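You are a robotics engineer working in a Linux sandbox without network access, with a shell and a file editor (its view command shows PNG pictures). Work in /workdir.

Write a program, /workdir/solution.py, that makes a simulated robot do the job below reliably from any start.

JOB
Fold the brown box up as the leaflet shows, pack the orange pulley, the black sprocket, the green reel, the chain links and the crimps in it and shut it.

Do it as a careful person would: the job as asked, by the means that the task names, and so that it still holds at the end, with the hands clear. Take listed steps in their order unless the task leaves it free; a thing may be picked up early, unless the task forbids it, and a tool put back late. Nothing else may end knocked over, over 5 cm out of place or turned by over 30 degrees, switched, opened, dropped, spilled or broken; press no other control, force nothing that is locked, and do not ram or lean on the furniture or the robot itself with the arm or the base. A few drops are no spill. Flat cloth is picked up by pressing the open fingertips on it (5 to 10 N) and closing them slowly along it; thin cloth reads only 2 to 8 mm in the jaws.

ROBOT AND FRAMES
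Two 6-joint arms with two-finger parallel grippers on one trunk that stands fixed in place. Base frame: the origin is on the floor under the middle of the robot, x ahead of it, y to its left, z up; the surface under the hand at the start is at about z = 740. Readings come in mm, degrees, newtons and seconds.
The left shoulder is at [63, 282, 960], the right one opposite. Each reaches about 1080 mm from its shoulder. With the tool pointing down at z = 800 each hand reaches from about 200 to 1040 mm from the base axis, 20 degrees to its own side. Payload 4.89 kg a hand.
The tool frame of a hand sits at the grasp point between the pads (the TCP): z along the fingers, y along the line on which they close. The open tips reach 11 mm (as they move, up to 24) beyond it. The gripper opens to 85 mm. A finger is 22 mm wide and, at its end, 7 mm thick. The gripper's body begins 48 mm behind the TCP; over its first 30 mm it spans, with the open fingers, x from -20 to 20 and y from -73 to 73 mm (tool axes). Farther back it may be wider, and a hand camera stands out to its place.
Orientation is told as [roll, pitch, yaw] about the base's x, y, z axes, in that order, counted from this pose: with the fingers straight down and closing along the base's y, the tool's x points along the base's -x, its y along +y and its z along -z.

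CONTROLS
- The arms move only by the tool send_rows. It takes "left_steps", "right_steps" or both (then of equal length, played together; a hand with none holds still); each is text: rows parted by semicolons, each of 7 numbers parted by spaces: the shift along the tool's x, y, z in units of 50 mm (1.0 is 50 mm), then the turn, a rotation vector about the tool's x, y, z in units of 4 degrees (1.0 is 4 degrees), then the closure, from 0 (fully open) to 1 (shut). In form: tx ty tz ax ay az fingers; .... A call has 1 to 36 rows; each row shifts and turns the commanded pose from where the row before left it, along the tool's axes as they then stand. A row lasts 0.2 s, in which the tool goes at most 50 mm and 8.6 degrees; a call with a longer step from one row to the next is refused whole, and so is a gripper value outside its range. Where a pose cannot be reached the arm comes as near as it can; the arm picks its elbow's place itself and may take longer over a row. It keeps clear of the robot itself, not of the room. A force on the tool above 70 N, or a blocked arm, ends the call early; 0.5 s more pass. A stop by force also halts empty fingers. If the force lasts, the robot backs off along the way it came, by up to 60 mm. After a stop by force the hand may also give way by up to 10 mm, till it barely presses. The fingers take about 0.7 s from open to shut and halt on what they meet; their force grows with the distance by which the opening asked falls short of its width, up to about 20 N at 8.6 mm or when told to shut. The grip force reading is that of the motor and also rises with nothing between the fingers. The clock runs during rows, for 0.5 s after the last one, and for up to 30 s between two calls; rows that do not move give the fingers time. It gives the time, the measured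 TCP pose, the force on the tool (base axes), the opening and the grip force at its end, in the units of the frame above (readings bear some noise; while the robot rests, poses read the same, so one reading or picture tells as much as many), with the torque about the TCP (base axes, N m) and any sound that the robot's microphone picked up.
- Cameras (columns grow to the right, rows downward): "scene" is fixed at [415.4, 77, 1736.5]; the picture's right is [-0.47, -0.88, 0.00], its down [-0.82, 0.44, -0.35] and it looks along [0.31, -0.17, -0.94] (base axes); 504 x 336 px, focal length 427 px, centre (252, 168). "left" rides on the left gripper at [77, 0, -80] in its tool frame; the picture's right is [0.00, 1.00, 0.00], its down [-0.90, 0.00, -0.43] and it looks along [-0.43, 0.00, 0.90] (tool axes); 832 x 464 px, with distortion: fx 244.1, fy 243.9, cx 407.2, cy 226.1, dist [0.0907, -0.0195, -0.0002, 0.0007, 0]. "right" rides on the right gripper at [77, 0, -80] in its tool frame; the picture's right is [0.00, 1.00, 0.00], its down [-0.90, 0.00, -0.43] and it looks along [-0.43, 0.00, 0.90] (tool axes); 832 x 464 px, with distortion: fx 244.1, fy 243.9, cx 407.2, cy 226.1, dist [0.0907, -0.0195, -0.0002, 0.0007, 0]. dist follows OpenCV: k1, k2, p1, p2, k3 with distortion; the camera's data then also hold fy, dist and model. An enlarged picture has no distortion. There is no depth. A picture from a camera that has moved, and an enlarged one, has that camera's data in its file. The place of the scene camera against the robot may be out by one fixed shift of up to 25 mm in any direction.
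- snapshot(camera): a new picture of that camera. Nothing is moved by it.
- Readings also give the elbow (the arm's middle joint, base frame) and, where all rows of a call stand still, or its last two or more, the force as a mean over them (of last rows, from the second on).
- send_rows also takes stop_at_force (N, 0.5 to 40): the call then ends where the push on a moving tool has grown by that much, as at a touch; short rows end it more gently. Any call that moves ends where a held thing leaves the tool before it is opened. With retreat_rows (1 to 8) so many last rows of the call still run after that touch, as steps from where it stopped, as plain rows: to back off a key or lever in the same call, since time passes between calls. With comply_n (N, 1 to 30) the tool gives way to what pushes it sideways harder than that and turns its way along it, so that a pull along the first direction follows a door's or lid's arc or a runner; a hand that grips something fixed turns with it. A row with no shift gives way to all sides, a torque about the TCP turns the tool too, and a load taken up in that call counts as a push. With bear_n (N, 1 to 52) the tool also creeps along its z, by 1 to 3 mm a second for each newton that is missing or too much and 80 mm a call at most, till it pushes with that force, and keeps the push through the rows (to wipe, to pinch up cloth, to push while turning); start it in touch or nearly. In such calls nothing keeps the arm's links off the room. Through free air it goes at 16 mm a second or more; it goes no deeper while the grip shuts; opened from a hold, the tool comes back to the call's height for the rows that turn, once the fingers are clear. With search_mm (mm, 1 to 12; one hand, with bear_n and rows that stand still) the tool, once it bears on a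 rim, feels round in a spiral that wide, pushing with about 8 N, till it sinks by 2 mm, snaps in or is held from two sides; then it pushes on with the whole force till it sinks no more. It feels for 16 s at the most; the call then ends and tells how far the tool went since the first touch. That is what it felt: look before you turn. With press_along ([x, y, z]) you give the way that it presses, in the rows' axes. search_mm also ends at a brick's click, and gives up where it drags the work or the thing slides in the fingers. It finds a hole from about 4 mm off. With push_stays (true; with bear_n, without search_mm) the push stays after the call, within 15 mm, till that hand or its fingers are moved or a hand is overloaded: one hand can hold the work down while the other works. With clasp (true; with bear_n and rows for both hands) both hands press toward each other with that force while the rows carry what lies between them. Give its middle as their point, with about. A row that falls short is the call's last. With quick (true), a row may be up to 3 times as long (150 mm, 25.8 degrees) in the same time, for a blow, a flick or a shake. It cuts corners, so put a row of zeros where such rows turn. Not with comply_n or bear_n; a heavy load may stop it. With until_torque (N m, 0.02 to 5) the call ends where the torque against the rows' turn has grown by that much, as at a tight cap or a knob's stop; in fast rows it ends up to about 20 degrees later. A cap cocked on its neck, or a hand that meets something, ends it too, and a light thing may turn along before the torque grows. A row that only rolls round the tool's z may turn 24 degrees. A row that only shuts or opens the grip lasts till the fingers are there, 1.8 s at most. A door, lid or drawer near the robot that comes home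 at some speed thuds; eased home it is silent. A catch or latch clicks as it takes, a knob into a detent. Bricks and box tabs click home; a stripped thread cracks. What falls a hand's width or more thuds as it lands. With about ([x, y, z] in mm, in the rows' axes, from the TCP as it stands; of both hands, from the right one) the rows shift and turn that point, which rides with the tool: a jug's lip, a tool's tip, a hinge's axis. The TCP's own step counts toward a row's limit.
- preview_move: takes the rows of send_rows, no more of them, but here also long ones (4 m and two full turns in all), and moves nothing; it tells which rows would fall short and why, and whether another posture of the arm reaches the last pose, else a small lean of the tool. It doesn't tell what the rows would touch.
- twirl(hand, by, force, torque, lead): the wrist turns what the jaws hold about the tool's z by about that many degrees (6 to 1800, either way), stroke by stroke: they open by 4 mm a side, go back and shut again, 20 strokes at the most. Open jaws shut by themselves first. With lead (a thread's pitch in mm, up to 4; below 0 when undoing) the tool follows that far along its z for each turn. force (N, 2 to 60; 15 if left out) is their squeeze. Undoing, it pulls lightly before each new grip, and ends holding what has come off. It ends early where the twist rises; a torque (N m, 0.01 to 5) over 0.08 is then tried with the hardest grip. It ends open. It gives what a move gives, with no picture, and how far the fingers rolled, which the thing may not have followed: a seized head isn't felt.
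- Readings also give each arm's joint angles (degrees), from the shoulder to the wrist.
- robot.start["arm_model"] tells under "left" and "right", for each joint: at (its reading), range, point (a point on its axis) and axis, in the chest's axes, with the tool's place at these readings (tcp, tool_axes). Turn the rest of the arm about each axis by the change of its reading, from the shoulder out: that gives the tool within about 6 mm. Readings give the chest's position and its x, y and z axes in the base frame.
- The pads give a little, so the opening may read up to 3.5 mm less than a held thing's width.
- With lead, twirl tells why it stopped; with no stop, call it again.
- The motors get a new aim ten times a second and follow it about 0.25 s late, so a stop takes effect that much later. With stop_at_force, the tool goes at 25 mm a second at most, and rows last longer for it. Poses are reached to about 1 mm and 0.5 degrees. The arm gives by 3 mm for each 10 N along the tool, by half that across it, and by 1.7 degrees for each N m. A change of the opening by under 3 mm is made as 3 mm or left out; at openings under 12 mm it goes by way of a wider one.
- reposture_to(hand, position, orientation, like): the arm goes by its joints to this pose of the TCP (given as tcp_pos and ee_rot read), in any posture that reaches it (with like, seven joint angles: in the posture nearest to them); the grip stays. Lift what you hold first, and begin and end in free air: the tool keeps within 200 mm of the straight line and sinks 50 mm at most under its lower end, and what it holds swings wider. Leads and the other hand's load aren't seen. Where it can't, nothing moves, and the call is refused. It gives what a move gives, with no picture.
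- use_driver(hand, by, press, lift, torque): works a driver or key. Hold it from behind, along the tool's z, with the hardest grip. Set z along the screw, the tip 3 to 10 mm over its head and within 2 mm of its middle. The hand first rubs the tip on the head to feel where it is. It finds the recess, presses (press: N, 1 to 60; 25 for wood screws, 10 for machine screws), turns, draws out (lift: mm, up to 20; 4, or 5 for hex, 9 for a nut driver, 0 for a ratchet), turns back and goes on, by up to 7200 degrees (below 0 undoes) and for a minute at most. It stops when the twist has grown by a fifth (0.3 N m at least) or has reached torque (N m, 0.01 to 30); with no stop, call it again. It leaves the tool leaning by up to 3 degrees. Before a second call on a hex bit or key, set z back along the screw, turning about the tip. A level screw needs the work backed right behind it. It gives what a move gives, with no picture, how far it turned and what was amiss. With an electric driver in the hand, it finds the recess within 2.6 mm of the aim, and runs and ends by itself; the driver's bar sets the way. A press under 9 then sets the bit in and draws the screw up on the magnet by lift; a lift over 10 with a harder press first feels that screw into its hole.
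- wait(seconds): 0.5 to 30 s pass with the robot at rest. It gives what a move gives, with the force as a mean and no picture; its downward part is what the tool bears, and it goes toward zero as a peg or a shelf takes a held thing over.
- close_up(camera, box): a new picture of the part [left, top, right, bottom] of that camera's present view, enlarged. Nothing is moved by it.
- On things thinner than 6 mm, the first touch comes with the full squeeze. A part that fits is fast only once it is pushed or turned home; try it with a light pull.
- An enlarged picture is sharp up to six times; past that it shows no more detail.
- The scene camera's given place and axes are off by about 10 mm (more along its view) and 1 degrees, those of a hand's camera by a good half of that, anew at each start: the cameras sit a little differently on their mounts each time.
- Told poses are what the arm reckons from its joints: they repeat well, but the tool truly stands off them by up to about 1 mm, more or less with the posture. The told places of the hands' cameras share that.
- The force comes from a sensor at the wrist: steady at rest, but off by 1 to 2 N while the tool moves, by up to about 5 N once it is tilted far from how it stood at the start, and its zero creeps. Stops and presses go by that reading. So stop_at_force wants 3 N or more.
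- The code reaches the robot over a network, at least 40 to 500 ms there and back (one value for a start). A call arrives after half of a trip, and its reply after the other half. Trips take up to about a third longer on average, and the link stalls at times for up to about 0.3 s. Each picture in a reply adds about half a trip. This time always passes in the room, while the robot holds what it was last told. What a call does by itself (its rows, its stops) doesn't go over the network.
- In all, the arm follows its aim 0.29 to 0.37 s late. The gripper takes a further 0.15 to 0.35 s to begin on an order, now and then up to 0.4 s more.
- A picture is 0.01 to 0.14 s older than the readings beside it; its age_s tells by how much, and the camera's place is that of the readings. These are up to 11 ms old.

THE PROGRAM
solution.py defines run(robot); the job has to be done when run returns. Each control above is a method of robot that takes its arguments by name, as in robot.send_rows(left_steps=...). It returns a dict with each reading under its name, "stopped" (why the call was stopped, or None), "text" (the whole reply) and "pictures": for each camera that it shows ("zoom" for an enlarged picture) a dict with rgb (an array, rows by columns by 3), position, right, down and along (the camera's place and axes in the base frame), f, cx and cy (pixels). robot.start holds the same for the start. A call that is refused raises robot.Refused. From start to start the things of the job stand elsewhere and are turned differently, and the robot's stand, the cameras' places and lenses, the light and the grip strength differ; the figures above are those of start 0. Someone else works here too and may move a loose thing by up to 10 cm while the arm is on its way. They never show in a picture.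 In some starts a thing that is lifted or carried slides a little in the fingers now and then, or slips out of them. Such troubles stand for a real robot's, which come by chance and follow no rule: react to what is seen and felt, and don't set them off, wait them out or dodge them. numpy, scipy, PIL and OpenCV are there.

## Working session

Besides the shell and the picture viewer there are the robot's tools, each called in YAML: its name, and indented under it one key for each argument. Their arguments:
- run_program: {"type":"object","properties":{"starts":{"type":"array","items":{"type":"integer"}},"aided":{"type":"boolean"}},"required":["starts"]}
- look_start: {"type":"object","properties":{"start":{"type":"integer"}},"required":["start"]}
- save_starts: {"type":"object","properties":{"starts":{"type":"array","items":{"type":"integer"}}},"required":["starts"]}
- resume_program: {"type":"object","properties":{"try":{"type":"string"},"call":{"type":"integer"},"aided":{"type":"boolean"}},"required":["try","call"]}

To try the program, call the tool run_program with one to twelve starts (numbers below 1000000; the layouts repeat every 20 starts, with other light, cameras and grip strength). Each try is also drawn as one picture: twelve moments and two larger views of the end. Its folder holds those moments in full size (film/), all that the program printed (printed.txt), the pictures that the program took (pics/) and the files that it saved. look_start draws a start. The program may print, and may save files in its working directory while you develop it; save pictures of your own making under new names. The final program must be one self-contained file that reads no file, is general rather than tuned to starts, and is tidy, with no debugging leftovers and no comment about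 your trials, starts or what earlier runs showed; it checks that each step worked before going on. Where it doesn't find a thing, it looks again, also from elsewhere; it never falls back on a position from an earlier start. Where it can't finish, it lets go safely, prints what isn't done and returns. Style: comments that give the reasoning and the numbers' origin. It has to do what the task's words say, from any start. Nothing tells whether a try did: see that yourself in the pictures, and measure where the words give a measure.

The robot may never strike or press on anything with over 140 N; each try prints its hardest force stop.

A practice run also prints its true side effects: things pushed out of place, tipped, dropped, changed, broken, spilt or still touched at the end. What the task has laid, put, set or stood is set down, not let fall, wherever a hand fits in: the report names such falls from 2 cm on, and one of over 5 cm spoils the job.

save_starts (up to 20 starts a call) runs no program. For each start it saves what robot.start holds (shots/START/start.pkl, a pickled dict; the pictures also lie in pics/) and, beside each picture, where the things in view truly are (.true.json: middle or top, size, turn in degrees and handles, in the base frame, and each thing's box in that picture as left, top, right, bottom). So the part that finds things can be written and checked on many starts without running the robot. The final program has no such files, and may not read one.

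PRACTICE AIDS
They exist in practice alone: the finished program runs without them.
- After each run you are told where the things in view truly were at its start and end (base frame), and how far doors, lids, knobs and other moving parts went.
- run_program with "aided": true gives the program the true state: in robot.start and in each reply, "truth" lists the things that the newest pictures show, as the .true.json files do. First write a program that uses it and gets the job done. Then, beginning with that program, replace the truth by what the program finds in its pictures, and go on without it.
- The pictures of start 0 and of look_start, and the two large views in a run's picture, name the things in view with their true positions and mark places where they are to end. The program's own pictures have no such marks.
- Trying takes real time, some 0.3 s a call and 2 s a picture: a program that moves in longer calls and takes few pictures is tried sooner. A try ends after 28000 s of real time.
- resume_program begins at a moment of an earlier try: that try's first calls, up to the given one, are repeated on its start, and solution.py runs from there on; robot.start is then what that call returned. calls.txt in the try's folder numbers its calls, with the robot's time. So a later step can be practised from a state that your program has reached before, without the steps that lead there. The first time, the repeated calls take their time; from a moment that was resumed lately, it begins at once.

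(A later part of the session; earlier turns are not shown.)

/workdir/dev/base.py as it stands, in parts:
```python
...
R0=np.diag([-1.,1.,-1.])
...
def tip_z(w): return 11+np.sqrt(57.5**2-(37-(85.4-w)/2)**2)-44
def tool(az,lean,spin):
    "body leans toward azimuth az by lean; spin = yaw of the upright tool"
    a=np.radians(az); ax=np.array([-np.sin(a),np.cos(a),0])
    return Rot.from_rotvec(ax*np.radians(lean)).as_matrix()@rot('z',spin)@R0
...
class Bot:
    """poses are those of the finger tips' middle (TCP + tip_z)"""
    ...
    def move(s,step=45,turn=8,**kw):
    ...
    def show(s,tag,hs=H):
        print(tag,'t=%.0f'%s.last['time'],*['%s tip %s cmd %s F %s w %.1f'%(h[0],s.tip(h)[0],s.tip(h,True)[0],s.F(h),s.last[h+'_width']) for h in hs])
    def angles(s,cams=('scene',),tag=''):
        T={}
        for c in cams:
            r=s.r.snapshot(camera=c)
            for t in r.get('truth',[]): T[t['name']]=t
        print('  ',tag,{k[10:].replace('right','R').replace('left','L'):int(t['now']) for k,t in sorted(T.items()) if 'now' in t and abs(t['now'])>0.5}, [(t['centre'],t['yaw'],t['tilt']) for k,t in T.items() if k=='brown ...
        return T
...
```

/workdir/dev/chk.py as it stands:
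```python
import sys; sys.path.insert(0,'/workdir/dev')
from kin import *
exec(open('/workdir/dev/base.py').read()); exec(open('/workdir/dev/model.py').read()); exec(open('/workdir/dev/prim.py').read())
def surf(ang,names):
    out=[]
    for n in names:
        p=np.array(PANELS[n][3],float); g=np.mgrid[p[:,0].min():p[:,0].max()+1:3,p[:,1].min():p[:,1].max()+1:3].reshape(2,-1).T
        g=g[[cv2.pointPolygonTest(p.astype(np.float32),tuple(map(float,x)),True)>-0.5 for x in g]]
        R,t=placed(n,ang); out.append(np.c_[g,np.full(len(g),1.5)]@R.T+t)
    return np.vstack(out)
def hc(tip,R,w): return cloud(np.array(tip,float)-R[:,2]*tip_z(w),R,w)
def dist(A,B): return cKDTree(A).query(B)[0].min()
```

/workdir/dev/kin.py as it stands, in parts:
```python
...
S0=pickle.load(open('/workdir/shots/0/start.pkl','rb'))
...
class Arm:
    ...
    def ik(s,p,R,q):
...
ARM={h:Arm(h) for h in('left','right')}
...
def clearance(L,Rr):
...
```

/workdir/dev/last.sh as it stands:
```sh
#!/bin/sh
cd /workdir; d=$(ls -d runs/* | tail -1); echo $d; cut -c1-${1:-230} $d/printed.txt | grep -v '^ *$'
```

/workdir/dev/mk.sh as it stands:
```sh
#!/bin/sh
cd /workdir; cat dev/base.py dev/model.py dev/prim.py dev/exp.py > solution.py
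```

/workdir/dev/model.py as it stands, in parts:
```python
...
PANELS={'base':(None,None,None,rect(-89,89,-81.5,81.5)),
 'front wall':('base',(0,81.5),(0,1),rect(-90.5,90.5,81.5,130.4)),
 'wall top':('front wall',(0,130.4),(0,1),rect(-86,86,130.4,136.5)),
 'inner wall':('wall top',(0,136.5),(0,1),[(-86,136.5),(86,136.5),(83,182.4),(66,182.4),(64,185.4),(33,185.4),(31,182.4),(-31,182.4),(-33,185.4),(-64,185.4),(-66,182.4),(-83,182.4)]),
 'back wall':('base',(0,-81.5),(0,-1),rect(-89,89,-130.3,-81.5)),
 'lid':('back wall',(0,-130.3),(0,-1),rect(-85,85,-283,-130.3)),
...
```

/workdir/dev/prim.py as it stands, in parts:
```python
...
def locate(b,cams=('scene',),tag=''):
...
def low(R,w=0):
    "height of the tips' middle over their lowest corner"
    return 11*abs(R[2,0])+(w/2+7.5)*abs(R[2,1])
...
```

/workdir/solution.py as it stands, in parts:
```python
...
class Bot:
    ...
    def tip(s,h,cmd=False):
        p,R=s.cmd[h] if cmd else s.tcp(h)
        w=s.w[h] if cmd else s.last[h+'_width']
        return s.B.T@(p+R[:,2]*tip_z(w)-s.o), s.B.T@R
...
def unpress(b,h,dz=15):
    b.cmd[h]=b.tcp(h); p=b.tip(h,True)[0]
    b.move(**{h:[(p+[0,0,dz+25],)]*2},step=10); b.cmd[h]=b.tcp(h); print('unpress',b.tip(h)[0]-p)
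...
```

resume_program:
  try: "020_start2"
  call: 119
  aided: true

```text
start 2: the program ran to its end; ended at 257 s after 34 calls; force stops 0; side effects: spares box is still touched; picture: runs/021_start2/film.png
truly, at the start (base frame, mm): brown box middle [828.0, -193.0, 741.0], turned -176.0 degrees; orange pulley middle [765.0, 170.0, 758.0], turned -90.0 degrees; brown box inside top [828.0, -194.0, 743.0], turned -176.0 degrees; black sprocket middle [805.0, 90.0, 758.0], turned -90.0 degrees; green reel middle [850.0, 170.0, 759.0], turned -90.0 degrees; chain links middle [895.0, 90.0, 759.0], turned -90.0 degrees; crimps middle [940.0, 170.0, 759.0], turned -90.0 degrees; brown box right back ear middle [723.0, -306.0, 741.0], turned to 0.0 degrees (shut 90.0, open 0.0); brown box right side middle [715.0, -201.0, 741.0], turned to 0.0 degrees (shut 90.0, open 0.0); brown box right lid wing middle [742.0, -409.0, 741.0], turned to 0.0 degrees (shut 90.0, open 0.0); brown box right front ear middle [707.0, -94.0, 741.0], turned to -0.0 degrees (shut 90.0, open 0.0); brown box back wall middle [836.0, -298.0, 741.0], turned to -0.0 degrees (shut 90.0, open 0.0); brown box lid middle [844.0, -398.0, 741.0], turned to 0.0 degrees (shut 90.0, open 0.0); brown box front wall middle [820.0, -87.0, 741.0], turned to -0.0 degrees (shut 90.0, open 0.0); brown box wall top middle [817.0, -60.0, 741.0], turned to -0.0 degrees (shut 90.0, open 0.0); brown box inner wall middle [815.0, -33.0, 741.0], turned to 0.0 degrees (shut 90.0, open 0.0)
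truly, at the end (base frame, mm): brown box middle [734.0, -169.0, 741.0], turned -178.0 degrees; orange pulley middle [765.0, 170.0, 758.0], turned -90.0 degrees; brown box inside top [734.0, -171.0, 743.0], turned -178.0 degrees; black sprocket middle [805.0, 90.0, 758.0], turned -90.0 degrees; green reel middle [850.0, 170.0, 759.0], turned -90.0 degrees; chain links middle [895.0, 90.0, 759.0], turned -90.0 degrees; crimps middle [940.0, 170.0, 759.0], turned -90.0 degrees; brown box inner wall middle [730.0, -77.0, 796.0], turned to 72.7 degrees (shut 90.0, open 0.0); brown box wall top middle [729.0, -57.0, 782.0], turned to 29.1 degrees (shut 90.0, open 0.0); brown box back wall middle [738.0, -275.0, 741.0], turned to 0.0 degrees (shut 90.0, open 0.0); brown box left back ear middle [802.0, -242.0, 769.0], turned to 95.5 degrees (shut 90.0, open 0.0); brown box right back ear middle [672.0, -248.0, 769.0], turned to 93.6 degrees (shut 90.0, open 0.0); brown box front wall middle [730.0, -72.0, 760.0], turned to 51.2 degrees (shut 90.0, open 0.0); brown box right front ear middle [668.0, -92.0, 769.0], turned to 86.6 degrees (shut 90.0, open 0.0); brown box left front ear middle [794.0, -87.0, 769.0], turned to 86.7 degrees (shut 90.0, open 0.0); brown box right side middle [642.0, -173.0, 765.0], turned to 82.9 degrees (shut 90.0, open 0.0)
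truly, parts that move: brown box right back ear turns from 90 (shut) to 0 (open) degrees: 0 at the start, 0 to 93.6 on the way, 93.6 at the end; brown box right side turns from 90 (shut) to 0 (open) degrees: 0 at the start, 0 to 88.4 on the way, 82.9 at the end; brown box right lid wing turns from 90 (shut) to 0 (open) degrees: 0 at the start, 0 to 0 on the way, 0 at the end; brown box right front ear turns from 90 (shut) to 0 (open) degrees: -0 at the start, -0.5 to 166.1 on the way, 86.6 at the end; brown box back wall turns from 90 (shut) to 0 (open) degrees: -0 at the start, -0 to -0 on the way, 0 at the end; brown box lid turns from 90 (shut) to 0 (open) degrees: 0 at the start, 0 to 0 on the way, -0 at the end; brown box front wall turns from 90 (shut) to 0 (open) degrees: -0 at the start, -0 to 90.7 on the way, 51.2 at the end; brown box wall top turns from 90 (shut) to 0 (open) degrees: -0 at the start, -0 to 57.9 on the way, 29.1 at the end
 10.7
    {'front wall': 90, 'inner wall': 119, 'L back ear': 95, 'L front ear': 89, 'R back ear': 93, 'R front ear': 89, 'R side': 87, 'wall top': 54} [([734.0, -169.0, 741.0], -178.0, 0)]
78 80 20 t=250 l tip [ 0.2 78.9 19.7] cmd [ 0. 79. 20.] F [-1.4 -2.1 -0.2] w 9.2
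    {'front wall': 90, 'inner wall': 121, 'L back ear': 95, 'L front ear': 90, 'R back ear': 93, 'R front ear': 90, 'R side': 87, 'wall top': 57} [([734.0, -169.0, 741.0], -178.0, 0)]
25.3
55 100 20 t=253 l tip [ 0.4 77.3 20.8] cmd [ 0.  77.5 20. ] F [ 0.4 -0.6  1.9] w 45.1
    {'front wall': 87, 'inner wall': 103, 'L back ear': 95, 'L front ear': 89, 'R back ear': 93, 'R front ear': 89, 'R side': 87, 'wall top': 41} [([734.0, -169.0, 741.0], -178.0, 0)]
55 100 70 t=256 l tip [ 0.3 77.8 70.4] cmd [ 0.  77.5 70. ] F [-0.  -0.7  0.3] w 45.1
    {'front wall': 51, 'inner wall': 72, 'L back ear': 95, 'L front ear': 86, 'R back ear': 93, 'R front ear': 86, 'R side': 82, 'wall top': 29} [([734.0, -169.0, 741.0], -178.0, 0)]
```

```bash
cd /workdir; dev/last.sh | sed "s/'L back ear': 9., //; s/'R back ear': 9., //"
```

```text
runs/021_start2
    {'front wall': 90, 'inner wall': 72, 'L front ear': 109, 'L side': 77, 'R front ear': 111, 'wall top': 16} [([734.0, -169.0, 741.0], -178.0, 0)]
[-1.1 56.9 56.9]
54 88 48 t=229 l tip [-0.4 69.8 50.6] cmd [ 0. 71. 48.] F [-0.7 -1.1 11.3] w 34.9
    {'front wall': 90, 'inner wall': 93, 'L front ear': 91, 'R front ear': 91, 'R side': 80, 'wall top': 14} [([734.0, -169.0, 741.0], -178.0, 0)]
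54 86 38 t=232 l tip [-0.1 68.7 42. ] cmd [ 0. 70. 38.] F [-2.3 -2.  13.2] w 33.2
    {'front wall': 89, 'inner wall': 104, 'L front ear': 89, 'R front ear': 89, 'R side': 82, 'wall top': 15} [([734.0, -169.0, 741.0], -178.0, 0)]
55 85 28 t=235 l tip [-0.2 68.7 35.2] cmd [ 0. 70. 28.] F [-3.7 -2.  18.2] w 31.9
    {'front wall': 89, 'inner wall': 112, 'L front ear': 90, 'R front ear': 90, 'R side': 84, 'wall top': 23} [([734.0, -169.0, 741.0], -178.0, 0)]
(left tool)
60 84 22 t=240 l tip [ 0.4 71.7 25.3] cmd [-0. 72. 22.] F [-1.7  1.5  6.7] w 23.5
    {'front wall': 89, 'inner wall': 116, 'L front ear': 90, 'R front ear': 90, 'R side': 86, 'wall top': 32} [([734.0, -169.0, 741.0], -178.0, 0)]
66 84 20 t=243 l tip [ 0.5 74.2 23.3] cmd [-0. 75. 20.] F [-0.5 -1.   5.4] w 18.9
    {'front wall': 90, 'inner wall': 123, 'L front ear': 89, 'R front ear': 89, 'R side': 86, 'wall top': 35} [([734.0, -169.0, 741.0], -178.0, 0)]
71 84 20 t=245 l tip [ 0.6 76.  22.3] cmd [ 0.  77.5 20. ] F [ 0.8 -3.2  2.7] w 14.7
    {'front wall': 90, 'inner wall': 122, 'L front ear': 89, 'R front ear': 89, 'R side': 87, 'wall top': 44} [([734.0, -169.0, 741.0], -178.0, 0)]
74 83 20 t=248 l tip [ 0.4 78.3 21.3] cmd [ 0.  78.5 20. ] F [ 2.8 -2.9  2.6] w 10.7
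    {'front wall': 90, 'inner wall': 119, 'L front ear': 89, 'R front ear': 89, 'R side': 87, 'wall top': 54} [([734.0, -169.0, 741.0], -178.0, 0)]
78 80 20 t=250 l tip [ 0.2 78.9 19.7] cmd [ 0. 79. 20.] F [-1.4 -2.1 -0.2] w 9.2
    {'front wall': 90, 'inner wall': 121, 'L front ear': 90, 'R front ear': 90, 'R side': 87, 'wall top': 57} [([734.0, -169.0, 741.0], -178.0, 0)]
25.3
55 100 20 t=253 l tip [ 0.4 77.3 20.8] cmd [ 0.  77.5 20. ] F [ 0.4 -0.6  1.9] w 45.1
    {'front wall': 87, 'inner wall': 103, 'L front ear': 89, 'R front ear': 89, 'R side': 87, 'wall top': 41} [([734.0, -169.0, 741.0], -178.0, 0)]
55 100 70 t=256 l tip [ 0.3 77.8 70.4] cmd [ 0.  77.5 70. ] F [-0.  -0.7  0.3] w 45.1
    {'front wall': 51, 'inner wall': 72, 'L front ear': 86, 'R front ear': 86, 'R side': 82, 'wall top': 29} [([734.0, -169.0, 741.0], -178.0, 0)]
```

```bash
cd /workdir; sed -n '20,34p' runs/021_start2/calls.txt | tr '\n' ';'; cat > dev/exp.py <<'EOF'
def run(robot):
    b=Bot(robot); locate(b,('scene','left')); h='left'; R=tool(0,0,0)
    def st(a,bb,z,step=4):
        b.move(left=([0,(a+bb)/2,z],R,bb-a),step=step); b.show('%d %d %d'%(a,bb,z),(h,)); b.angles(('scene',h))
    st(71,86,20); st(71,86,36); st(78.5,78.5,36); st(78.5,78.5,31,2); st(78.5,78.5,24,2); st(78.5,78.5,14,2)
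    print(b.last['left_grasp_force'])
    st(65,92,14); st(65,92,70,15)
    print(' '*1500)
EOF
dev/mk.sh
```

```text
20 34.0 s snapshot;21 34.5 s snapshot;22 37.7 s send_rows;23 39.9 s send_rows;24 44.9 s send_rows;25 48.6 s send_rows;26 57.5 s wait;27 57.7 s snapshot;28 60.2 s send_rows;29 60.5 s snapshot;30 61.0 s snapshot;31 63.9 s send_rows;32 66.1 s send_rows;33 67.5 s send_rows;34 69.6 s send_rows;
```

```bash
cd /workdir; tail -12 runs/021_start2/calls.txt | tr '\n' ';'
```

```text
142 248.1 s send_rows;143 248.4 s snapshot;144 248.8 s snapshot;145 250.5 s send_rows;146 250.8 s snapshot;147 251.2 s snapshot;148 253.2 s send_rows;149 253.5 s snapshot;150 253.9 s snapshot;151 255.8 s send_rows;152 256.1 s snapshot;153 256.5 s snapshot;
```

resume_program:
  try: "021_start2"
  call: 144
  aided: true

```text
start 2: the program ran to its end; ended at 271 s after 26 calls; force stops 0; side effects: spares box is still touched; picture: runs/022_start2/film.png
truly, at the start (base frame, mm): brown box middle [828.0, -193.0, 741.0], turned -176.0 degrees; orange pulley middle [765.0, 170.0, 758.0], turned -90.0 degrees; brown box inside top [828.0, -194.0, 743.0], turned -176.0 degrees; black sprocket middle [805.0, 90.0, 758.0], turned -90.0 degrees; green reel middle [850.0, 170.0, 759.0], turned -90.0 degrees; chain links middle [895.0, 90.0, 759.0], turned -90.0 degrees; crimps middle [940.0, 170.0, 759.0], turned -90.0 degrees; brown box right back ear middle [723.0, -306.0, 741.0], turned to 0.0 degrees (shut 90.0, open 0.0); brown box right side middle [715.0, -201.0, 741.0], turned to 0.0 degrees (shut 90.0, open 0.0); brown box right lid wing middle [742.0, -409.0, 741.0], turned to 0.0 degrees (shut 90.0, open 0.0); brown box right front ear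 middle [707.0, -94.0, 741.0], turned to -0.0 degrees (shut 90.0, open 0.0); brown box back wall middle [836.0, -298.0, 741.0], turned to -0.0 degrees (shut 90.0, open 0.0); brown box lid middle [844.0, -398.0, 741.0], turned to 0.0 degrees (shut 90.0, open 0.0); brown box front wall middle [820.0, -87.0, 741.0], turned to -0.0 degrees (shut 90.0, open 0.0); brown box wall top middle [817.0, -60.0, 741.0], turned to -0.0 degrees (shut 90.0, open 0.0); brown box inner wall middle [815.0, -33.0, 741.0], turned to 0.0 degrees (shut 90.0, open 0.0)
truly, at the end (base frame, mm): brown box middle [734.0, -169.0, 741.0], turned -178.0 degrees; orange pulley middle [765.0, 170.0, 758.0], turned -90.0 degrees; brown box inside top [734.0, -170.0, 743.0], turned -178.0 degrees; black sprocket middle [805.0, 90.0, 758.0], turned -90.0 degrees; green reel middle [850.0, 170.0, 759.0], turned -90.0 degrees; chain links middle [895.0, 90.0, 759.0], turned -90.0 degrees; crimps middle [940.0, 170.0, 759.0], turned -90.0 degrees; brown box inner wall middle [730.0, -78.0, 795.0], turned to 73.3 degrees (shut 90.0, open 0.0); brown box wall top middle [730.0, -57.0, 782.0], turned to 33.2 degrees (shut 90.0, open 0.0); brown box back wall middle [738.0, -274.0, 741.0], turned to 0.0 degrees (shut 90.0, open 0.0); brown box left back ear middle [802.0, -242.0, 769.0], turned to 95.5 degrees (shut 90.0, open 0.0); brown box right back ear middle [672.0, -248.0, 769.0], turned to 93.5 degrees (shut 90.0, open 0.0); brown box front wall middle [730.0, -72.0, 760.0], turned to 51.2 degrees (shut 90.0, open 0.0); brown box right front ear middle [668.0, -92.0, 769.0], turned to 88.3 degrees (shut 90.0, open 0.0); brown box left front ear middle [794.0, -87.0, 769.0], turned to 88.3 degrees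 (shut 90.0, open 0.0); brown box right side middle [642.0, -172.0, 765.0], turned to 82.9 degrees (shut 90.0, open 0.0)
truly, parts that move: brown box right back ear turns from 90 (shut) to 0 (open) degrees: 0 at the start, 0 to 93.6 on the way, 93.5 at the end; brown box right side turns from 90 (shut) to 0 (open) degrees: 0 at the start, 0 to 88 on the way, 82.9 at the end; brown box right lid wing turns from 90 (shut) to 0 (open) degrees: 0 at the start, 0 to 0 on the way, 0 at the end; brown box right front ear turns from 90 (shut) to 0 (open) degrees: -0 at the start, -0 to 111 on the way, 88.3 at the end; brown box back wall turns from 90 (shut) to 0 (open) degrees: -0 at the start, -0 to -0 on the way, 0 at the end; brown box lid turns from 90 (shut) to 0 (open) degrees: 0 at the start, 0 to 0 on the way, 0 at the end; brown box front wall turns from 90 (shut) to 0 (open) degrees: -0 at the start, -0 to 90.7 on the way, 51.2 at the end; brown box wall top turns from 90 (shut) to 0 (open) degrees: -0 at the start, -0 to 59.8 on the way, 33.2 at the end
8
    {'front wall': 90, 'inner wall': 120, 'L back ear': 95, 'L front ear': 90, 'R back ear': 93, 'R front ear': 90, 'R side': 88, 'wall top': 58} [([734.0, -169.0, 741.0], -178.0, 0)]
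78 78 14 t=264 l tip [-0.3 78.4 34.2] cmd [ 0.  78.5 14. ] F [-11.4   4.3  40. ] w 8.8
    {'front wall': 90, 'inner wall': 119, 'L back ear': 95, 'L front ear': 90, 'R back ear': 93, 'R front ear': 90, 'R side': 88, 'wall top': 59} [([734.0, -169.0, 741.0], -178.0, 0)]
38.0
65 92 14 t=268 l tip [-0.4 78.7 13.7] cmd [ 0.  78.5 14. ] F [ 0.7 -1.6  2.7] w 27.3
    {'front wall': 89, 'inner wall': 114, 'L back ear': 95, 'L front ear': 89, 'R back ear': 93, 'R front ear': 89, 'R side': 87, 'wall top': 51} [([734.0, -169.0, 741.0], -178.0, 0)]
65 92 70 t=270 l tip [-0.2 78.7 69.1] cmd [ 0.  78.5 70. ] F [ 0.4 -0.7  0.2] w 26.9
    {'front wall': 51, 'inner wall': 73, 'L back ear': 95, 'L front ear': 88, 'R back ear': 93, 'R front ear': 88, 'R side': 82, 'wall top': 33} [([734.0, -169.0, 741.0], -178.0, 0)]
```

```bash
cd /workdir; dev/last.sh | sed "s/'L back ear': 9., //; s/'R back ear': 9., //"
```

```text
runs/022_start2
    {'front wall': 90, 'inner wall': 123, 'L front ear': 89, 'R front ear': 89, 'R side': 87, 'wall top': 49} [([734.0, -169.0, 741.0], -178.0, 0)]
71 86 20 t=252 l tip [-0.4 77.8 20. ] cmd [ 0.  78.5 20. ] F [-1.4 -3.8  2.7] w 15.5
    {'front wall': 90, 'inner wall': 120, 'L front ear': 89, 'R front ear': 89, 'R side': 87, 'wall top': 51} [([734.0, -169.0, 741.0], -178.0, 0)]
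71 86 36 t=254 l tip [-0.5 77.2 34.7] cmd [ 0.  78.5 36. ] F [-0.4 -7.2 -0.7] w 15.5
    {'front wall': 89, 'inner wall': 115, 'L front ear': 89, 'R front ear': 89, 'R side': 87, 'wall top': 42} [([734.0, -169.0, 741.0], -178.0, 0)]
78 78 36 t=257 l tip [-0.1 77.5 35. ] cmd [ 0.  78.5 36. ] F [-1.7 -4.5  1.8] w 10.5
    {'front wall': 90, 'inner wall': 124, 'L front ear': 89, 'R front ear': 89, 'R side': 87, 'wall top': 49} [([734.0, -169.0, 741.0], -178.0, 0)]
78 78 31 t=259 l tip [-0.1 78.  34.6] cmd [ 0.  78.5 31. ] F [-3.6 -1.1  9.9] w 9.2
    {'front wall': 90, 'inner wall': 122, 'L front ear': 90, 'R front ear': 90, 'R side': 87, 'wall top': 56} [([734.0, -169.0, 741.0], -178.0, 0)]
78 78 24 t=262 l tip [-0.5 78.4 34.4] cmd [ 0.  78.5 24. ] F [-6.2  0.6 21.6] w 8.8
    {'front wall': 90, 'inner wall': 120, 'L front ear': 90, 'R front ear': 90, 'R side': 88, 'wall top': 58} [([734.0, -169.0, 741.0], -178.0, 0)]
78 78 14 t=264 l tip [-0.3 78.4 34.2] cmd [ 0.  78.5 14. ] F [-11.4   4.3  40. ] w 8.8
    {'front wall': 90, 'inner wall': 119, 'L front ear': 90, 'R front ear': 90, 'R side': 88, 'wall top': 59} [([734.0, -169.0, 741.0], -178.0, 0)]
38.0
65 92 14 t=268 l tip [-0.4 78.7 13.7] cmd [ 0.  78.5 14. ] F [ 0.7 -1.6  2.7] w 27.3
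    {'front wall': 89, 'inner wall': 114, 'L front ear': 89, 'R front ear': 89, 'R side': 87, 'wall top': 51} [([734.0, -169.0, 741.0], -178.0, 0)]
65 92 70 t=270 l tip [-0.2 78.7 69.1] cmd [ 0.  78.5 70. ] F [ 0.4 -0.7  0.2] w 26.9
    {'front wall': 51, 'inner wall': 73, 'L front ear': 88, 'R front ear': 88, 'R side': 82, 'wall top': 33} [([734.0, -169.0, 741.0], -178.0, 0)]
```

```bash
cd /workdir; python3 - <<'EOF'
exec(open('/workdir/dev/chk.py').read())
q0={h:np.array(S0[h+'_joint angles'])[J] for h in ARM}
O=np.array([730,-167,740.])
def arm(h,tip,R,w):
    p=O+tip-R[:,2]*tip_z(w); q=q0[h].copy()
    for f in np.linspace(0,1,6):
        Ri=R0@Rot.from_rotvec(f*Rot.from_matrix(R0.T@R).as_rotvec()).as_matrix(); q,e=ARM[h].ik(p,Ri,q)
    return (q,p,R,w),e
res=[]
for ul,ll in ((0,0),(-40,0),(-40,15),(0,20)):
    L,e=arm('left',np.array([ul,78.5,22]),tool(180,ll,0),10)
    for ur in (45,60):
      for az in (270,300,330):
        for lean in (15,25,35):
          for spin in (45,90,120):
            Rr,e2=arm('right',np.array([ur,77,58]),tool(az,lean,spin),0)
            if e2<0.3 and Rr[0][2]>20: res.append((round(min(clearance(L,Rr))),ul,ll,ur,az,lean,spin,round(L[0][2]),round(Rr[0][2])))
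for k in ((0,0),(-40,0),(-40,15),(0,20)):
    print(*sorted([r for r in res if r[1:3]==k],reverse=True)[:6],sep='\n')
    print(*sorted([r for r in res if r[1:3]==k and r[5]<30],reverse=True)[:2],sep='\n'); print()
EOF
```

```text
(13, 0, 0, 60, 300, 35, 120, 52, 54)
(7, 0, 0, 45, 330, 35, 120, 52, 28)
(6, 0, 0, 45, 300, 35, 120, 52, 58)
(5, 0, 0, 60, 330, 25, 120, 52, 37)
(4, 0, 0, 60, 300, 35, 90, 52, 54)
(2, 0, 0, 60, 330, 25, 45, 52, 37)
(5, 0, 0, 60, 330, 25, 120, 52, 37)
(2, 0, 0, 60, 330, 25, 45, 52, 37)

(40, -40, 0, 60, 300, 35, 120, 62, 54)
(33, -40, 0, 60, 330, 25, 45, 62, 37)
(33, -40, 0, 45, 330, 35, 45, 62, 28)
(32, -40, 0, 60, 330, 25, 120, 62, 37)
(31, -40, 0, 45, 330, 35, 120, 62, 28)
(29, -40, 0, 45, 300, 35, 120, 62, 58)
(33, -40, 0, 60, 330, 25, 45, 62, 37)
(32, -40, 0, 60, 330, 25, 120, 62, 37)

(66, -40, 15, 60, 330, 25, 45, 75, 37)
(66, -40, 15, 60, 300, 35, 120, 75, 54)
(65, -40, 15, 45, 330, 35, 45, 75, 28)
(62, -40, 15, 45, 330, 35, 120, 75, 28)
(61, -40, 15, 60, 330, 25, 120, 75, 37)
(59, -40, 15, 60, 300, 35, 45, 75, 54)
(66, -40, 15, 60, 330, 25, 45, 75, 37)
(61, -40, 15, 60, 330, 25, 120, 75, 37)

(43, 0, 20, 60, 300, 35, 120, 71, 54)
(37, 0, 20, 60, 330, 25, 45, 71, 37)
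(34, 0, 20, 60, 330, 25, 120, 71, 37)
(34, 0, 20, 60, 300, 25, 120, 71, 57)
(31, 0, 20, 60, 300, 35, 45, 71, 54)
(31, 0, 20, 45, 330, 35, 120, 71, 28)
(37, 0, 20, 60, 330, 25, 45, 71, 37)
(34, 0, 20, 60, 330, 25, 120, 71, 37)
```

```bash
cd /workdir; cat >> dev/chk.py <<'EOF'
q0={h:np.array(S0[h+'_joint angles'])[J] for h in ARM}
O=np.array([730,-167,740.])
def arm(h,tip,R,w,O=O):
    p=O+tip-R[:,2]*tip_z(w); q=q0[h].copy()
    for f in np.linspace(0,1,6):
        Ri=R0@Rot.from_rotvec(f*Rot.from_matrix(R0.T@R).as_rotvec()).as_matrix(); q,e=ARM[h].ik(p,Ri,q)
    return (q,p,R,w),e
EOF
python3 - <<'EOF'
exec(open('/workdir/dev/chk.py').read())
names=[n for n in PANELS if 'side' in n or 'ear' in n]
S=surf({n:88 for n in names},[n for n in names if 'front' not in n])
for ul,ll in ((-30,15),(-40,15),(-30,25),(-40,25),(-20,25),(-20,30)):
    L,e=arm('left',np.array([ul,78.5,22]),tool(180,ll,0),10)
    out=[]
    for ur,lean,spin in ((55,0,90),(55,10,90),(55,15,90),(55,0,135),(55,0,170)):
        Rr,e2=arm('right',np.array([ur,77,56]),tool(0,lean,spin),0)
        out.append('%d/%d q3 %d'%(*clearance(L,Rr),Rr[0][2]))
    print(ul,ll,'box %d'%dist(S,hc([ul,78.5,22],tool(180,ll,0),30)),out)
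EOF
```

```text
-30 15 box 32 ['3/10 q3 64', '19/29 q3 50', '29/39 q3 42', '18/16 q3 64', '12/16 q3 64']
-40 15 box 22 ['10/20 q3 64', '29/39 q3 50', '39/49 q3 42', '26/23 q3 64', '21/23 q3 64']
-30 25 box 23 ['20/31 q3 64', '40/50 q3 50', '50/59 q3 42', '36/45 q3 64', '34/45 q3 64']
-40 25 box 14 ['30/40 q3 64', '49/59 q3 50', '59/69 q3 42', '45/54 q3 64', '43/54 q3 64']
-20 25 box 32 ['11/21 q3 64', '30/40 q3 50', '40/50 q3 42', '27/35 q3 64', '25/35 q3 64']
-20 30 box 27 ['21/31 q3 64', '41/50 q3 50', '51/60 q3 42', '36/45 q3 64', '36/45 q3 64']
```

```bash
cd /workdir; cat > dev/exp.py <<'EOF'
def run(robot):
    b=Bot(robot); locate(b,('scene','left')); h='left'; R=tool(180,25,0)
    b.move(left=[([0,77.5,20],None,17),([-30,77.5,22],R,17),([-30,78.3,22],R,11),([-30,78.3,22],R,11)],step=5,turn=3); b.show('l'); b.angles(('scene',h))
    unpress(b,'right',12); RR=tool(0,10,90)
    b.move(right=[([10,-60,90],),([90,-40,110],RR),([55,77,90],),([55,77,62],)]); b.angles(('scene',h,'right'))
    b.move(right=([55,77,45],),step=2,stop_at_force=5); b.show('touch')
    z=b.tip('right')[0][2]
    for d in (5,10,14,18,22):
        b.move(right=([55,77,z-d],),step=2); b.show('r'); b.angles(('scene',h))
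    b.move(right=([55,77,90],),step=10); b.angles(('scene',h))
    b.move(left=[([-30,78.3,22],R,30)]*2,step=10); b.angles(('scene',h))
    print(' '*1500)
EOF
dev/mk.sh;  python3 dev/fake.py solution.py 2 725 -165 0 | grep '!!'
```

```text
(no output)
```

resume_program:
  try: "021_start2"
  call: 144
  aided: true

```text
start 2: the program ran to its end; ended at 285 s after 32 calls; force stops 0; side effects: spares box front is still touched; spares box inner is still touched; picture: runs/023_start2/film.png
truly, at the start (base frame, mm): brown box middle [828.0, -193.0, 741.0], turned -176.0 degrees; orange pulley middle [765.0, 170.0, 758.0], turned -90.0 degrees; brown box inside top [828.0, -194.0, 743.0], turned -176.0 degrees; black sprocket middle [805.0, 90.0, 758.0], turned -90.0 degrees; green reel middle [850.0, 170.0, 759.0], turned -90.0 degrees; chain links middle [895.0, 90.0, 759.0], turned -90.0 degrees; crimps middle [940.0, 170.0, 759.0], turned -90.0 degrees; brown box right back ear middle [723.0, -306.0, 741.0], turned to 0.0 degrees (shut 90.0, open 0.0); brown box right side middle [715.0, -201.0, 741.0], turned to 0.0 degrees (shut 90.0, open 0.0); brown box right lid wing middle [742.0, -409.0, 741.0], turned to 0.0 degrees (shut 90.0, open 0.0); brown box right front ear middle [707.0, -94.0, 741.0], turned to -0.0 degrees (shut 90.0, open 0.0); brown box back wall middle [836.0, -298.0, 741.0], turned to -0.0 degrees (shut 90.0, open 0.0); brown box lid middle [844.0, -398.0, 741.0], turned to 0.0 degrees (shut 90.0, open 0.0); brown box front wall middle [820.0, -87.0, 741.0], turned to -0.0 degrees (shut 90.0, open 0.0); brown box wall top middle [817.0, -60.0, 741.0], turned to -0.0 degrees (shut 90.0, open 0.0); brown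 box inner wall middle [815.0, -33.0, 741.0], turned to 0.0 degrees (shut 90.0, open 0.0)
truly, at the end (base frame, mm): brown box middle [733.0, -160.0, 742.0], turned -178.0 degrees; orange pulley middle [765.0, 170.0, 758.0], turned -90.0 degrees; brown box inside top [733.0, -161.0, 743.0], turned -178.0 degrees; black sprocket middle [805.0, 90.0, 758.0], turned -90.0 degrees; green reel middle [850.0, 170.0, 759.0], turned -90.0 degrees; chain links middle [895.0, 90.0, 759.0], turned -90.0 degrees; crimps middle [940.0, 170.0, 759.0], turned -90.0 degrees; brown box right front ear middle [670.0, -83.0, 767.0], turned to 89.4 degrees (shut 90.0, open 0.0); brown box inner wall middle [731.0, -94.0, 775.0], turned to 97.4 degrees (shut 90.0, open 0.0); brown box wall top middle [730.0, -79.0, 793.0], turned to 52.0 degrees (shut 90.0, open 0.0); brown box front wall middle [730.0, -77.0, 767.0], turned to 87.5 degrees (shut 90.0, open 0.0); brown box left front ear middle [791.0, -80.0, 767.0], turned to 89.4 degrees (shut 90.0, open 0.0); brown box right side middle [643.0, -162.0, 766.0], turned to 87.8 degrees (shut 90.0, open 0.0); brown box left side middle [823.0, -157.0, 766.0], turned to 87.8 degrees (shut 90.0, open 0.0); brown box right back ear middle [672.0, -238.0, 767.0], turned to 93.4 degrees (shut 90.0, open 0.0); brown box left back ear middle [798.0, -234.0, 767.0], turned to 95.4 degrees (shut 90.0, open 0.0)
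truly, parts that move: brown box right back ear turns from 90 (shut) to 0 (open) degrees: 0 at the start, 0 to 93.6 on the way, 93.4 at the end; brown box right side turns from 90 (shut) to 0 (open) degrees: 0 at the start, 0 to 88.3 on the way, 87.8 at the end; brown box right lid wing turns from 90 (shut) to 0 (open) degrees: 0 at the start, 0 to 0 on the way, 0 at the end; brown box right front ear turns from 90 (shut) to 0 (open) degrees: -0 at the start, -0 to 89.9 on the way, 89.4 at the end; brown box back wall turns from 90 (shut) to 0 (open) degrees: -0 at the start, -0 to -0 on the way, -0 at the end; brown box lid turns from 90 (shut) to 0 (open) degrees: 0 at the start, 0 to 0 on the way, 0 at the end; brown box front wall turns from 90 (shut) to 0 (open) degrees: -0 at the start, -0 to 90.5 on the way, 87.5 at the end; brown box wall top turns from 90 (shut) to 0 (open) degrees: -0 at the start, -0 to 70.2 on the way, 52 at the end
 75.8 52.2] cmd [55.  77.  36.4] F [-2.7 -3.7 30.5] w 0.0
    {'front wall': 89, 'inner wall': 106, 'L back ear': 95, 'L front ear': 89, 'L side': 88, 'R back ear': 93, 'R front ear': 89, 'R side': 88, 'wall top': 70} [([733.0, -168.0, 742.0], -178.0, 0)]
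r t=277 l tip [-29.9  78.5  21.3] cmd [-30.   78.3  22. ] F [1.3 0.9 0.8] w 11.5 r tip [56.4 75.8 52.1] cmd [55.  77.  32.4] F [-5.  -4.1 38.8] w 0.0
    {'front wall': 89, 'inner wall': 106, 'L back ear': 95, 'L front ear': 89, 'L side': 88, 'R back ear': 93, 'R front ear': 89, 'R side': 88, 'wall top': 70} [([733.0, -168.0, 742.0], -178.0, 0)]
    {'front wall': 89, 'inner wall': 109, 'L back ear': 95, 'L front ear': 89, 'L side': 88, 'R back ear': 93, 'R front ear': 89, 'R side': 88, 'wall top': 67} [([733.0, -168.0, 742.0], -178.0, 0)]
    {'front wall': 87, 'inner wall': 97, 'L back ear': 95, 'L front ear': 89, 'L side': 87, 'R back ear': 93, 'R front ear': 89, 'R side': 87, 'wall top': 52} [([733.0, -160.0, 742.0], -178.0, 0)]
```

```bash
cd /workdir; dev/last.sh | sed "s/'L back ear': 9., //; s/'R back ear': 9., //"
```

```text
runs/023_start2
    {'front wall': 90, 'inner wall': 123, 'L side': 87, 'R front ear': 89, 'R side': 87, 'wall top': 49} [([734.0, -169.0, 741.0], -178.0, 0)]
l t=254 l tip [-29.3  76.9  21.7] cmd [-30.   78.3  22. ] F [ 2.7 -5.9  0.5] w 12.4 r tip [ -0.1 -30.3   4.1] cmd [ -0.  -30.4   4.1] F [ 0.2 -3.6 48.8] w 0.0
    {'front wall': 90, 'inner wall': 122, 'L side': 87, 'R front ear': 89, 'R side': 87, 'wall top': 51} [([734.0, -169.0, 741.0], -178.0, 0)]
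unpress [-4.3  2.9 15.1]
    {'front wall': 90, 'inner wall': 121, 'L front ear': 89, 'L side': 87, 'R front ear': 89, 'R side': 87, 'wall top': 52} [([733.0, -168.0, 742.0], -178.0, 0)]
touch t=266 l tip [-29.5  78.5  21.4] cmd [-30.   78.3  22. ] F [ 0.7 -1.2  1.7] w 12.0 r tip [56.9 75.8 54.4] cmd [56.9 75.8 54.4] F [-0.2  0.   1.5] w 0.0
r t=268 l tip [-29.8  78.2  21.2] cmd [-30.   78.3  22. ] F [-0.5 -0.9  0.7] w 12.0 r tip [56.3 76.1 54. ] cmd [55.  77.  49.4] F [ 3.1 -1.3  8.8] w 0.0
    {'front wall': 90, 'inner wall': 120, 'L front ear': 89, 'L side': 87, 'R front ear': 89, 'R side': 87, 'wall top': 53} [([733.0, -168.0, 742.0], -178.0, 0)]
r t=270 l tip [-29.9  78.3  21.3] cmd [-30.   78.3  22. ] F [-0.6 -0.5  1. ] w 12.0 r tip [56.2 76.2 53.7] cmd [55.  77.  44.4] F [ 1.  -2.3 16.7] w 0.0
    {'front wall': 90, 'inner wall': 119, 'L front ear': 89, 'L side': 87, 'R front ear': 89, 'R side': 87, 'wall top': 54} [([732.0, -168.0, 742.0], -178.0, 0)]
r t=272 l tip [-29.9  78.7  21.3] cmd [-30.   78.3  22. ] F [-0.3  1.4  0.9] w 11.1 r tip [56.3 75.7 52.5] cmd [55.  77.  40.4] F [-0.6 -4.  22.5] w 0.0
    {'front wall': 89, 'inner wall': 106, 'L front ear': 89, 'L side': 88, 'R front ear': 89, 'R side': 88, 'wall top': 69} [([733.0, -168.0, 742.0], -178.0, 0)]
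r t=274 l tip [-29.9  78.6  21.3] cmd [-30.   78.3  22. ] F [0.6 1.4 1. ] w 11.5 r tip [56.3 75.8 52.2] cmd [55.  77.  36.4] F [-2.7 -3.7 30.5] w 0.0
    {'front wall': 89, 'inner wall': 106, 'L front ear': 89, 'L side': 88, 'R front ear': 89, 'R side': 88, 'wall top': 70} [([733.0, -168.0, 742.0], -178.0, 0)]
r t=277 l tip [-29.9  78.5  21.3] cmd [-30.   78.3  22. ] F [1.3 0.9 0.8] w 11.5 r tip [56.4 75.8 52.1] cmd [55.  77.  32.4] F [-5.  -4.1 38.8] w 0.0
    {'front wall': 89, 'inner wall': 106, 'L front ear': 89, 'L side': 88, 'R front ear': 89, 'R side': 88, 'wall top': 70} [([733.0, -168.0, 742.0], -178.0, 0)]
    {'front wall': 89, 'inner wall': 109, 'L front ear': 89, 'L side': 88, 'R front ear': 89, 'R side': 88, 'wall top': 67} [([733.0, -168.0, 742.0], -178.0, 0)]
    {'front wall': 87, 'inner wall': 97, 'L front ear': 89, 'L side': 87, 'R front ear': 89, 'R side': 87, 'wall top': 52} [([733.0, -160.0, 742.0], -178.0, 0)]
```

```bash
cd /workdir; tail -14 runs/023_start2/calls.txt | tr '\n' ';'; cat > dev/exp.py <<'EOF'
def run(robot):
    b=Bot(robot); locate(b,('scene','left')); h='left'; R=tool(180,25,0)
    b.move(left=[([-30,78.3,14],R,11)],step=3); b.show('l'); b.angles(('scene',h))
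    for w in (8,5,0):
        b.move(left=[([-30,78.3,14],R,w)]*3,step=5,turn=3); b.show('l'); print(b.last['left_grasp_force']); b.angles(('scene',h))
    p=b.tip('right')[0]
    for d in (10,16,22):
        b.move(right=(p-[0,0,d],),step=2); b.show('r'); b.angles(('scene',h))
    b.move(left=[([-30,78.3,14],R,12)]*2,step=10); b.show('l'); b.angles(('scene',h))
    b.move(right=([55,77,120],),step=10); b.angles(('scene',h))
    b.move(left=[([-30,78.3,14],R,30)]*2,step=10); b.angles(('scene',h))
    print(' '*1500)
EOF
dev/mk.sh
```

```text
163 272.6 s snapshot;164 273.0 s snapshot;165 274.5 s send_rows;166 274.8 s snapshot;167 275.2 s snapshot;168 276.8 s send_rows;169 277.1 s snapshot;170 277.5 s snapshot;171 280.7 s send_rows;172 281.0 s snapshot;173 281.4 s snapshot;174 284.4 s send_rows;175 284.7 s snapshot;176 285.1 s snapshot;
```

```bash
cd /workdir; sed -i 's/for d in (10,16,22)/for d in (4,8,12)/' dev/exp.py; dev/mk.sh
```

```text
(no output)
```

resume_program:
  try: "023_start2"
  call: 167
  aided: true

```text
start 2: the program ran to its end; ended at 306 s after 33 calls; force stops 0; side effects: none; picture: runs/024_start2/film.png
truly, at the start (base frame, mm): brown box middle [828.0, -193.0, 741.0], turned -176.0 degrees; orange pulley middle [765.0, 170.0, 758.0], turned -90.0 degrees; brown box inside top [828.0, -194.0, 743.0], turned -176.0 degrees; black sprocket middle [805.0, 90.0, 758.0], turned -90.0 degrees; green reel middle [850.0, 170.0, 759.0], turned -90.0 degrees; chain links middle [895.0, 90.0, 759.0], turned -90.0 degrees; crimps middle [940.0, 170.0, 759.0], turned -90.0 degrees; brown box right back ear middle [723.0, -306.0, 741.0], turned to 0.0 degrees (shut 90.0, open 0.0); brown box right side middle [715.0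, -201.0, 741.0], turned to 0.0 degrees (shut 90.0, open 0.0); brown box right lid wing middle [742.0, -409.0, 741.0], turned to 0.0 degrees (shut 90.0, open 0.0); brown box right front ear middle [707.0, -94.0, 741.0], turned to -0.0 degrees (shut 90.0, open 0.0); brown box back wall middle [836.0, -298.0, 741.0], turned to -0.0 degrees (shut 90.0, open 0.0); brown box lid middle [844.0, -398.0, 741.0], turned to 0.0 degrees (shut 90.0, open 0.0); brown box front wall middle [820.0, -87.0, 741.0], turned to -0.0 degrees (shut 90.0, open 0.0); brown box wall top middle [817.0, -60.0, 741.0], turned to -0.0 degrees (shut 90.0, open 0.0); brown box inner wall middle [815.0, -33.0, 741.0], turned to 0.0 degrees (shut 90.0, open 0.0)
truly, at the end (base frame, mm): brown box middle [734.0, -168.0, 742.0], turned -178.0 degrees; orange pulley middle [765.0, 170.0, 758.0], turned -90.0 degrees; brown box inside top [734.0, -169.0, 743.0], turned -178.0 degrees; black sprocket middle [805.0, 90.0, 758.0], turned -90.0 degrees; green reel middle [850.0, 170.0, 759.0], turned -90.0 degrees; chain links middle [895.0, 90.0, 759.0], turned -90.0 degrees; crimps middle [940.0, 170.0, 759.0], turned -90.0 degrees; brown box right front ear middle [671.0, -92.0, 766.0], turned to 89.6 degrees (shut 90.0, open 0.0); brown box inner wall middle [731.0, -93.0, 767.0], turned to 96.1 degrees (shut 90.0, open 0.0); brown box front wall middle [731.0, -86.0, 766.0], turned to 89.4 degrees (shut 90.0, open 0.0); brown box wall top middle [731.0, -89.0, 790.0], turned to 83.0 degrees (shut 90.0, open 0.0); brown box right side middle [645.0, -171.0, 766.0], turned to 88.8 degrees (shut 90.0, open 0.0); brown box left front ear middle [791.0, -87.0, 766.0], turned to 89.6 degrees (shut 90.0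, open 0.0); brown box left side middle [824.0, -164.0, 766.0], turned to 88.8 degrees (shut 90.0, open 0.0); brown box right back ear middle [674.0, -246.0, 766.0], turned to 93.5 degrees (shut 90.0, open 0.0); brown box left back ear middle [799.0, -241.0, 766.0], turned to 95.5 degrees (shut 90.0, open 0.0)
truly, parts that move: brown box right back ear turns from 90 (shut) to 0 (open) degrees: 0 at the start, 0 to 93.6 on the way, 93.5 at the end; brown box right side turns from 90 (shut) to 0 (open) degrees: 0 at the start, 0 to 88.8 on the way, 88.8 at the end; brown box right lid wing turns from 90 (shut) to 0 (open) degrees: 0 at the start, 0 to 0 on the way, 0 at the end; brown box right front ear turns from 90 (shut) to 0 (open) degrees: -0 at the start, -0 to 89.9 on the way, 89.6 at the end; brown box back wall turns from 90 (shut) to 0 (open) degrees: -0 at the start, -0.1 to -0 on the way, -0.1 at the end; brown box lid turns from 90 (shut) to 0 (open) degrees: 0 at the start, 0 to 0 on the way, 0 at the end; brown box front wall turns from 90 (shut) to 0 (open) degrees: -0 at the start, -0 to 90.5 on the way, 89.4 at the end; brown box wall top turns from 90 (shut) to 0 (open) degrees: -0 at the start, -0 to 83 on the way, 83 at the end
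  78.3  14. ] F [ 3.5 -1.5  1.8] w 9.2 r tip [57.9 74.9 52.2] cmd [57.9 75.1 40.7] F [-6.4 -2.1 23.4] w 0.0
    {'front wall': 90, 'inner wall': 110, 'L back ear': 95, 'L side': 88, 'R back ear': 93, 'R front ear': 89, 'R side': 88, 'wall top': 70} [([734.0, -168.0, 742.0], -178.0, 0)]
   > heard: click, click
l t=299 l tip [-30.4  78.3  14.2] cmd [-30.   78.3  14. ] F [-0.3 -1.  -0.5] w 12.0 r tip [58.1 74.9 50.7] cmd [57.9 75.1 40.7] F [-5.5 -1.2 22.4] w 0.0
    {'front wall': 89, 'inner wall': 96, 'L back ear': 95, 'L side': 88, 'R back ear': 93, 'R front ear': 89, 'R side': 88, 'wall top': 83} [([734.0, -168.0, 742.0], -178.0, 0)]
    {'front wall': 89, 'inner wall': 96, 'L back ear': 95, 'L side': 88, 'R back ear': 93, 'R front ear': 89, 'R side': 88, 'wall top': 83} [([734.0, -168.0, 742.0], -178.0, 0)]
    {'front wall': 89, 'inner wall': 96, 'L back ear': 95, 'L side': 88, 'R back ear': 93, 'R front ear': 89, 'R side': 88, 'wall top': 83} [([734.0, -168.0, 742.0], -178.0, 0)]
```

```bash
cd /workdir; dev/last.sh | sed "s/'L back ear': 9., //; s/'R back ear': 9., //"
```

```text
runs/024_start2
    {'front wall': 89, 'inner wall': 106, 'L side': 88, 'R front ear': 89, 'R side': 88, 'wall top': 70} [([733.0, -168.0, 742.0], -178.0, 0)]
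(left tool)
l t=279 l tip [-29.4  77.6  15.9] cmd [-30.   78.3  14. ] F [-0.8 -2.2  3.6] w 11.1 r tip [57.7 75.1 52.7] cmd [57.  75.  52.2] F [-2.1  0.1  3.5] w 0.0
    {'front wall': 89, 'inner wall': 107, 'L side': 88, 'R front ear': 89, 'R side': 88, 'wall top': 69} [([734.0, -168.0, 742.0], -178.0, 0)]
l t=282 l tip [-29.1  78.2  15. ] cmd [-30.   78.3  14. ] F [-0.3 -1.9  2.8] w 9.2 r tip [57.9 75.  52.7] cmd [57.  75.  52.2] F [-1.7 -0.5  3.6] w 0.0
6.5
    {'front wall': 90, 'inner wall': 110, 'L side': 88, 'R front ear': 89, 'R side': 88, 'wall top': 69} [([734.0, -168.0, 742.0], -178.0, 0)]
l t=285 l tip [-29.1  78.2  15. ] cmd [-30.   78.3  14. ] F [ 0.4 -1.7  2.8] w 9.2 r tip [57.9 75.1 52.7] cmd [57.  75.  52.2] F [-1.6 -0.6  3.7] w 0.0
20.9
    {'front wall': 90, 'inner wall': 110, 'L side': 88, 'R front ear': 89, 'R side': 88, 'wall top': 69} [([734.0, -168.0, 742.0], -178.0, 0)]
l t=287 l tip [-29.   78.3  14.9] cmd [-30.   78.3  14. ] F [-0.  -1.3  4.6] w 9.2 r tip [57.9 75.1 52.7] cmd [57.  75.  52.2] F [-1.4 -0.5  3.5] w 0.0
37.6
    {'front wall': 90, 'inner wall': 111, 'L side': 88, 'R front ear': 89, 'R side': 88, 'wall top': 69} [([734.0, -168.0, 742.0], -178.0, 0)]
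r t=290 l tip [-28.9  78.3  14.8] cmd [-30.   78.3  14. ] F [ 2.8 -2.5  2.7] w 9.2 r tip [57.9 75.1 52.4] cmd [57.9 75.1 48.7] F [-4.9 -0.7 10.4] w 0.0
    {'front wall': 90, 'inner wall': 111, 'L side': 88, 'R front ear': 89, 'R side': 88, 'wall top': 68} [([734.0, -168.0, 742.0], -178.0, 0)]
r t=292 l tip [-28.8  78.4  14.7] cmd [-30.   78.3  14. ] F [ 2.8 -1.4  2.4] w 9.2 r tip [58.1 75.1 52.2] cmd [57.9 75.1 44.7] F [-4.6 -1.6 17.2] w 0.0
    {'front wall': 90, 'inner wall': 111, 'L side': 88, 'R front ear': 89, 'R side': 88, 'wall top': 69} [([734.0, -168.0, 742.0], -178.0, 0)]
r t=294 l tip [-28.7  78.4  14.6] cmd [-30.   78.3  14. ] F [ 3.5 -1.5  1.8] w 9.2 r tip [57.9 74.9 52.2] cmd [57.9 75.1 40.7] F [-6.4 -2.1 23.4] w 0.0
    {'front wall': 90, 'inner wall': 110, 'L side': 88, 'R front ear': 89, 'R side': 88, 'wall top': 70} [([734.0, -168.0, 742.0], -178.0, 0)]
   > heard: click, click
l t=299 l tip [-30.4  78.3  14.2] cmd [-30.   78.3  14. ] F [-0.3 -1.  -0.5] w 12.0 r tip [58.1 74.9 50.7] cmd [57.9 75.1 40.7] F [-5.5 -1.2 22.4] w 0.0
    {'front wall': 89, 'inner wall': 96, 'L side': 88, 'R front ear': 89, 'R side': 88, 'wall top': 83} [([734.0, -168.0, 742.0], -178.0, 0)]
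    {'front wall': 89, 'inner wall': 96, 'L side': 88, 'R front ear': 89, 'R side': 88, 'wall top': 83} [([734.0, -168.0, 742.0], -178.0, 0)]
    {'front wall': 89, 'inner wall': 96, 'L side': 88, 'R front ear': 89, 'R side': 88, 'wall top': 83} [([734.0, -168.0, 742.0], -178.0, 0)]
```

```bash
cd /workdir; tail -1 runs/024_start2/calls.txt; python3 - <<'EOF'
exec(open('/workdir/dev/chk.py').read())
ang={n:90 for n in PANELS if 'side' in n or 'ear' in n or 'front wall' in n or 'top' in n or 'inner' in n}
S=surf(ang,list(ang))
W=np.vstack([surf({'left lid wing':a,'right lid wing':a,'lid flap':a},['left lid wing','right lid wing','lid flap']) for a in (60,90,120,150,175)])
Rr=tool(0,0,90); R1=tool(0,0,0)
RH=np.vstack([hc([s*u,-235,z],Rr,0) for s in(1,-1) for u,z in((132,0),(90,28),(65,15),(62,6))])
RF=np.vstack([hc([0,v,z],R1,0) for v,z in((-328,0),(-288,28),(-265,15),(-262,6))])
for v0 in (-150,-165,-180):
 for lean in (25,30,37):
  for spin in (0,15):
    R=tool(90,lean,spin); C=hc([0,v0,3+low(R)],R,0); L,e=arm('left',np.array([0,v0,8]),R,0,np.array([720,-167,740.]))
    print(v0,lean,spin,'box %.0f flaps %.0f hand %.0f %.0f elbow %.0f'%(dist(S,C),dist(W,C),dist(RH,C),dist(RF,C),L[0][2]))
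EOF
```

```text
200 305.4 s snapshot
-150 25 0 box 22 flaps 41 hand 33 32 elbow 22
-150 25 15 box 18 flaps 42 hand 22 31 elbow 22
-150 30 0 box 20 flaps 41 hand 37 40 elbow 30
-150 30 15 box 14 flaps 42 hand 30 39 elbow 30
-150 37 0 box 20 flaps 42 hand 46 52 elbow 37
-150 37 15 box 9 flaps 43 hand 42 50 elbow 37
-165 25 0 box 26 flaps 35 hand 31 17 elbow 112
-165 25 15 box 23 flaps 36 hand 14 16 elbow 112
-165 30 0 box 22 flaps 36 hand 31 25 elbow 24
-165 30 15 box 17 flaps 36 hand 18 24 elbow 24
-165 37 0 box 20 flaps 36 hand 36 37 elbow 32
-165 37 15 box 10 flaps 36 hand 28 35 elbow 32
-180 25 0 box 31 flaps 34 hand 20 2 elbow 110
-180 25 15 box 29 flaps 33 hand 3 2 elbow 110
-180 30 0 box 25 flaps 34 hand 29 11 elbow 106
-180 30 15 box 21 flaps 33 hand 11 9 elbow 106
-180 37 0 box 20 flaps 34 hand 31 22 elbow 100
-180 37 15 box 11 flaps 33 hand 17 20 elbow 100
```

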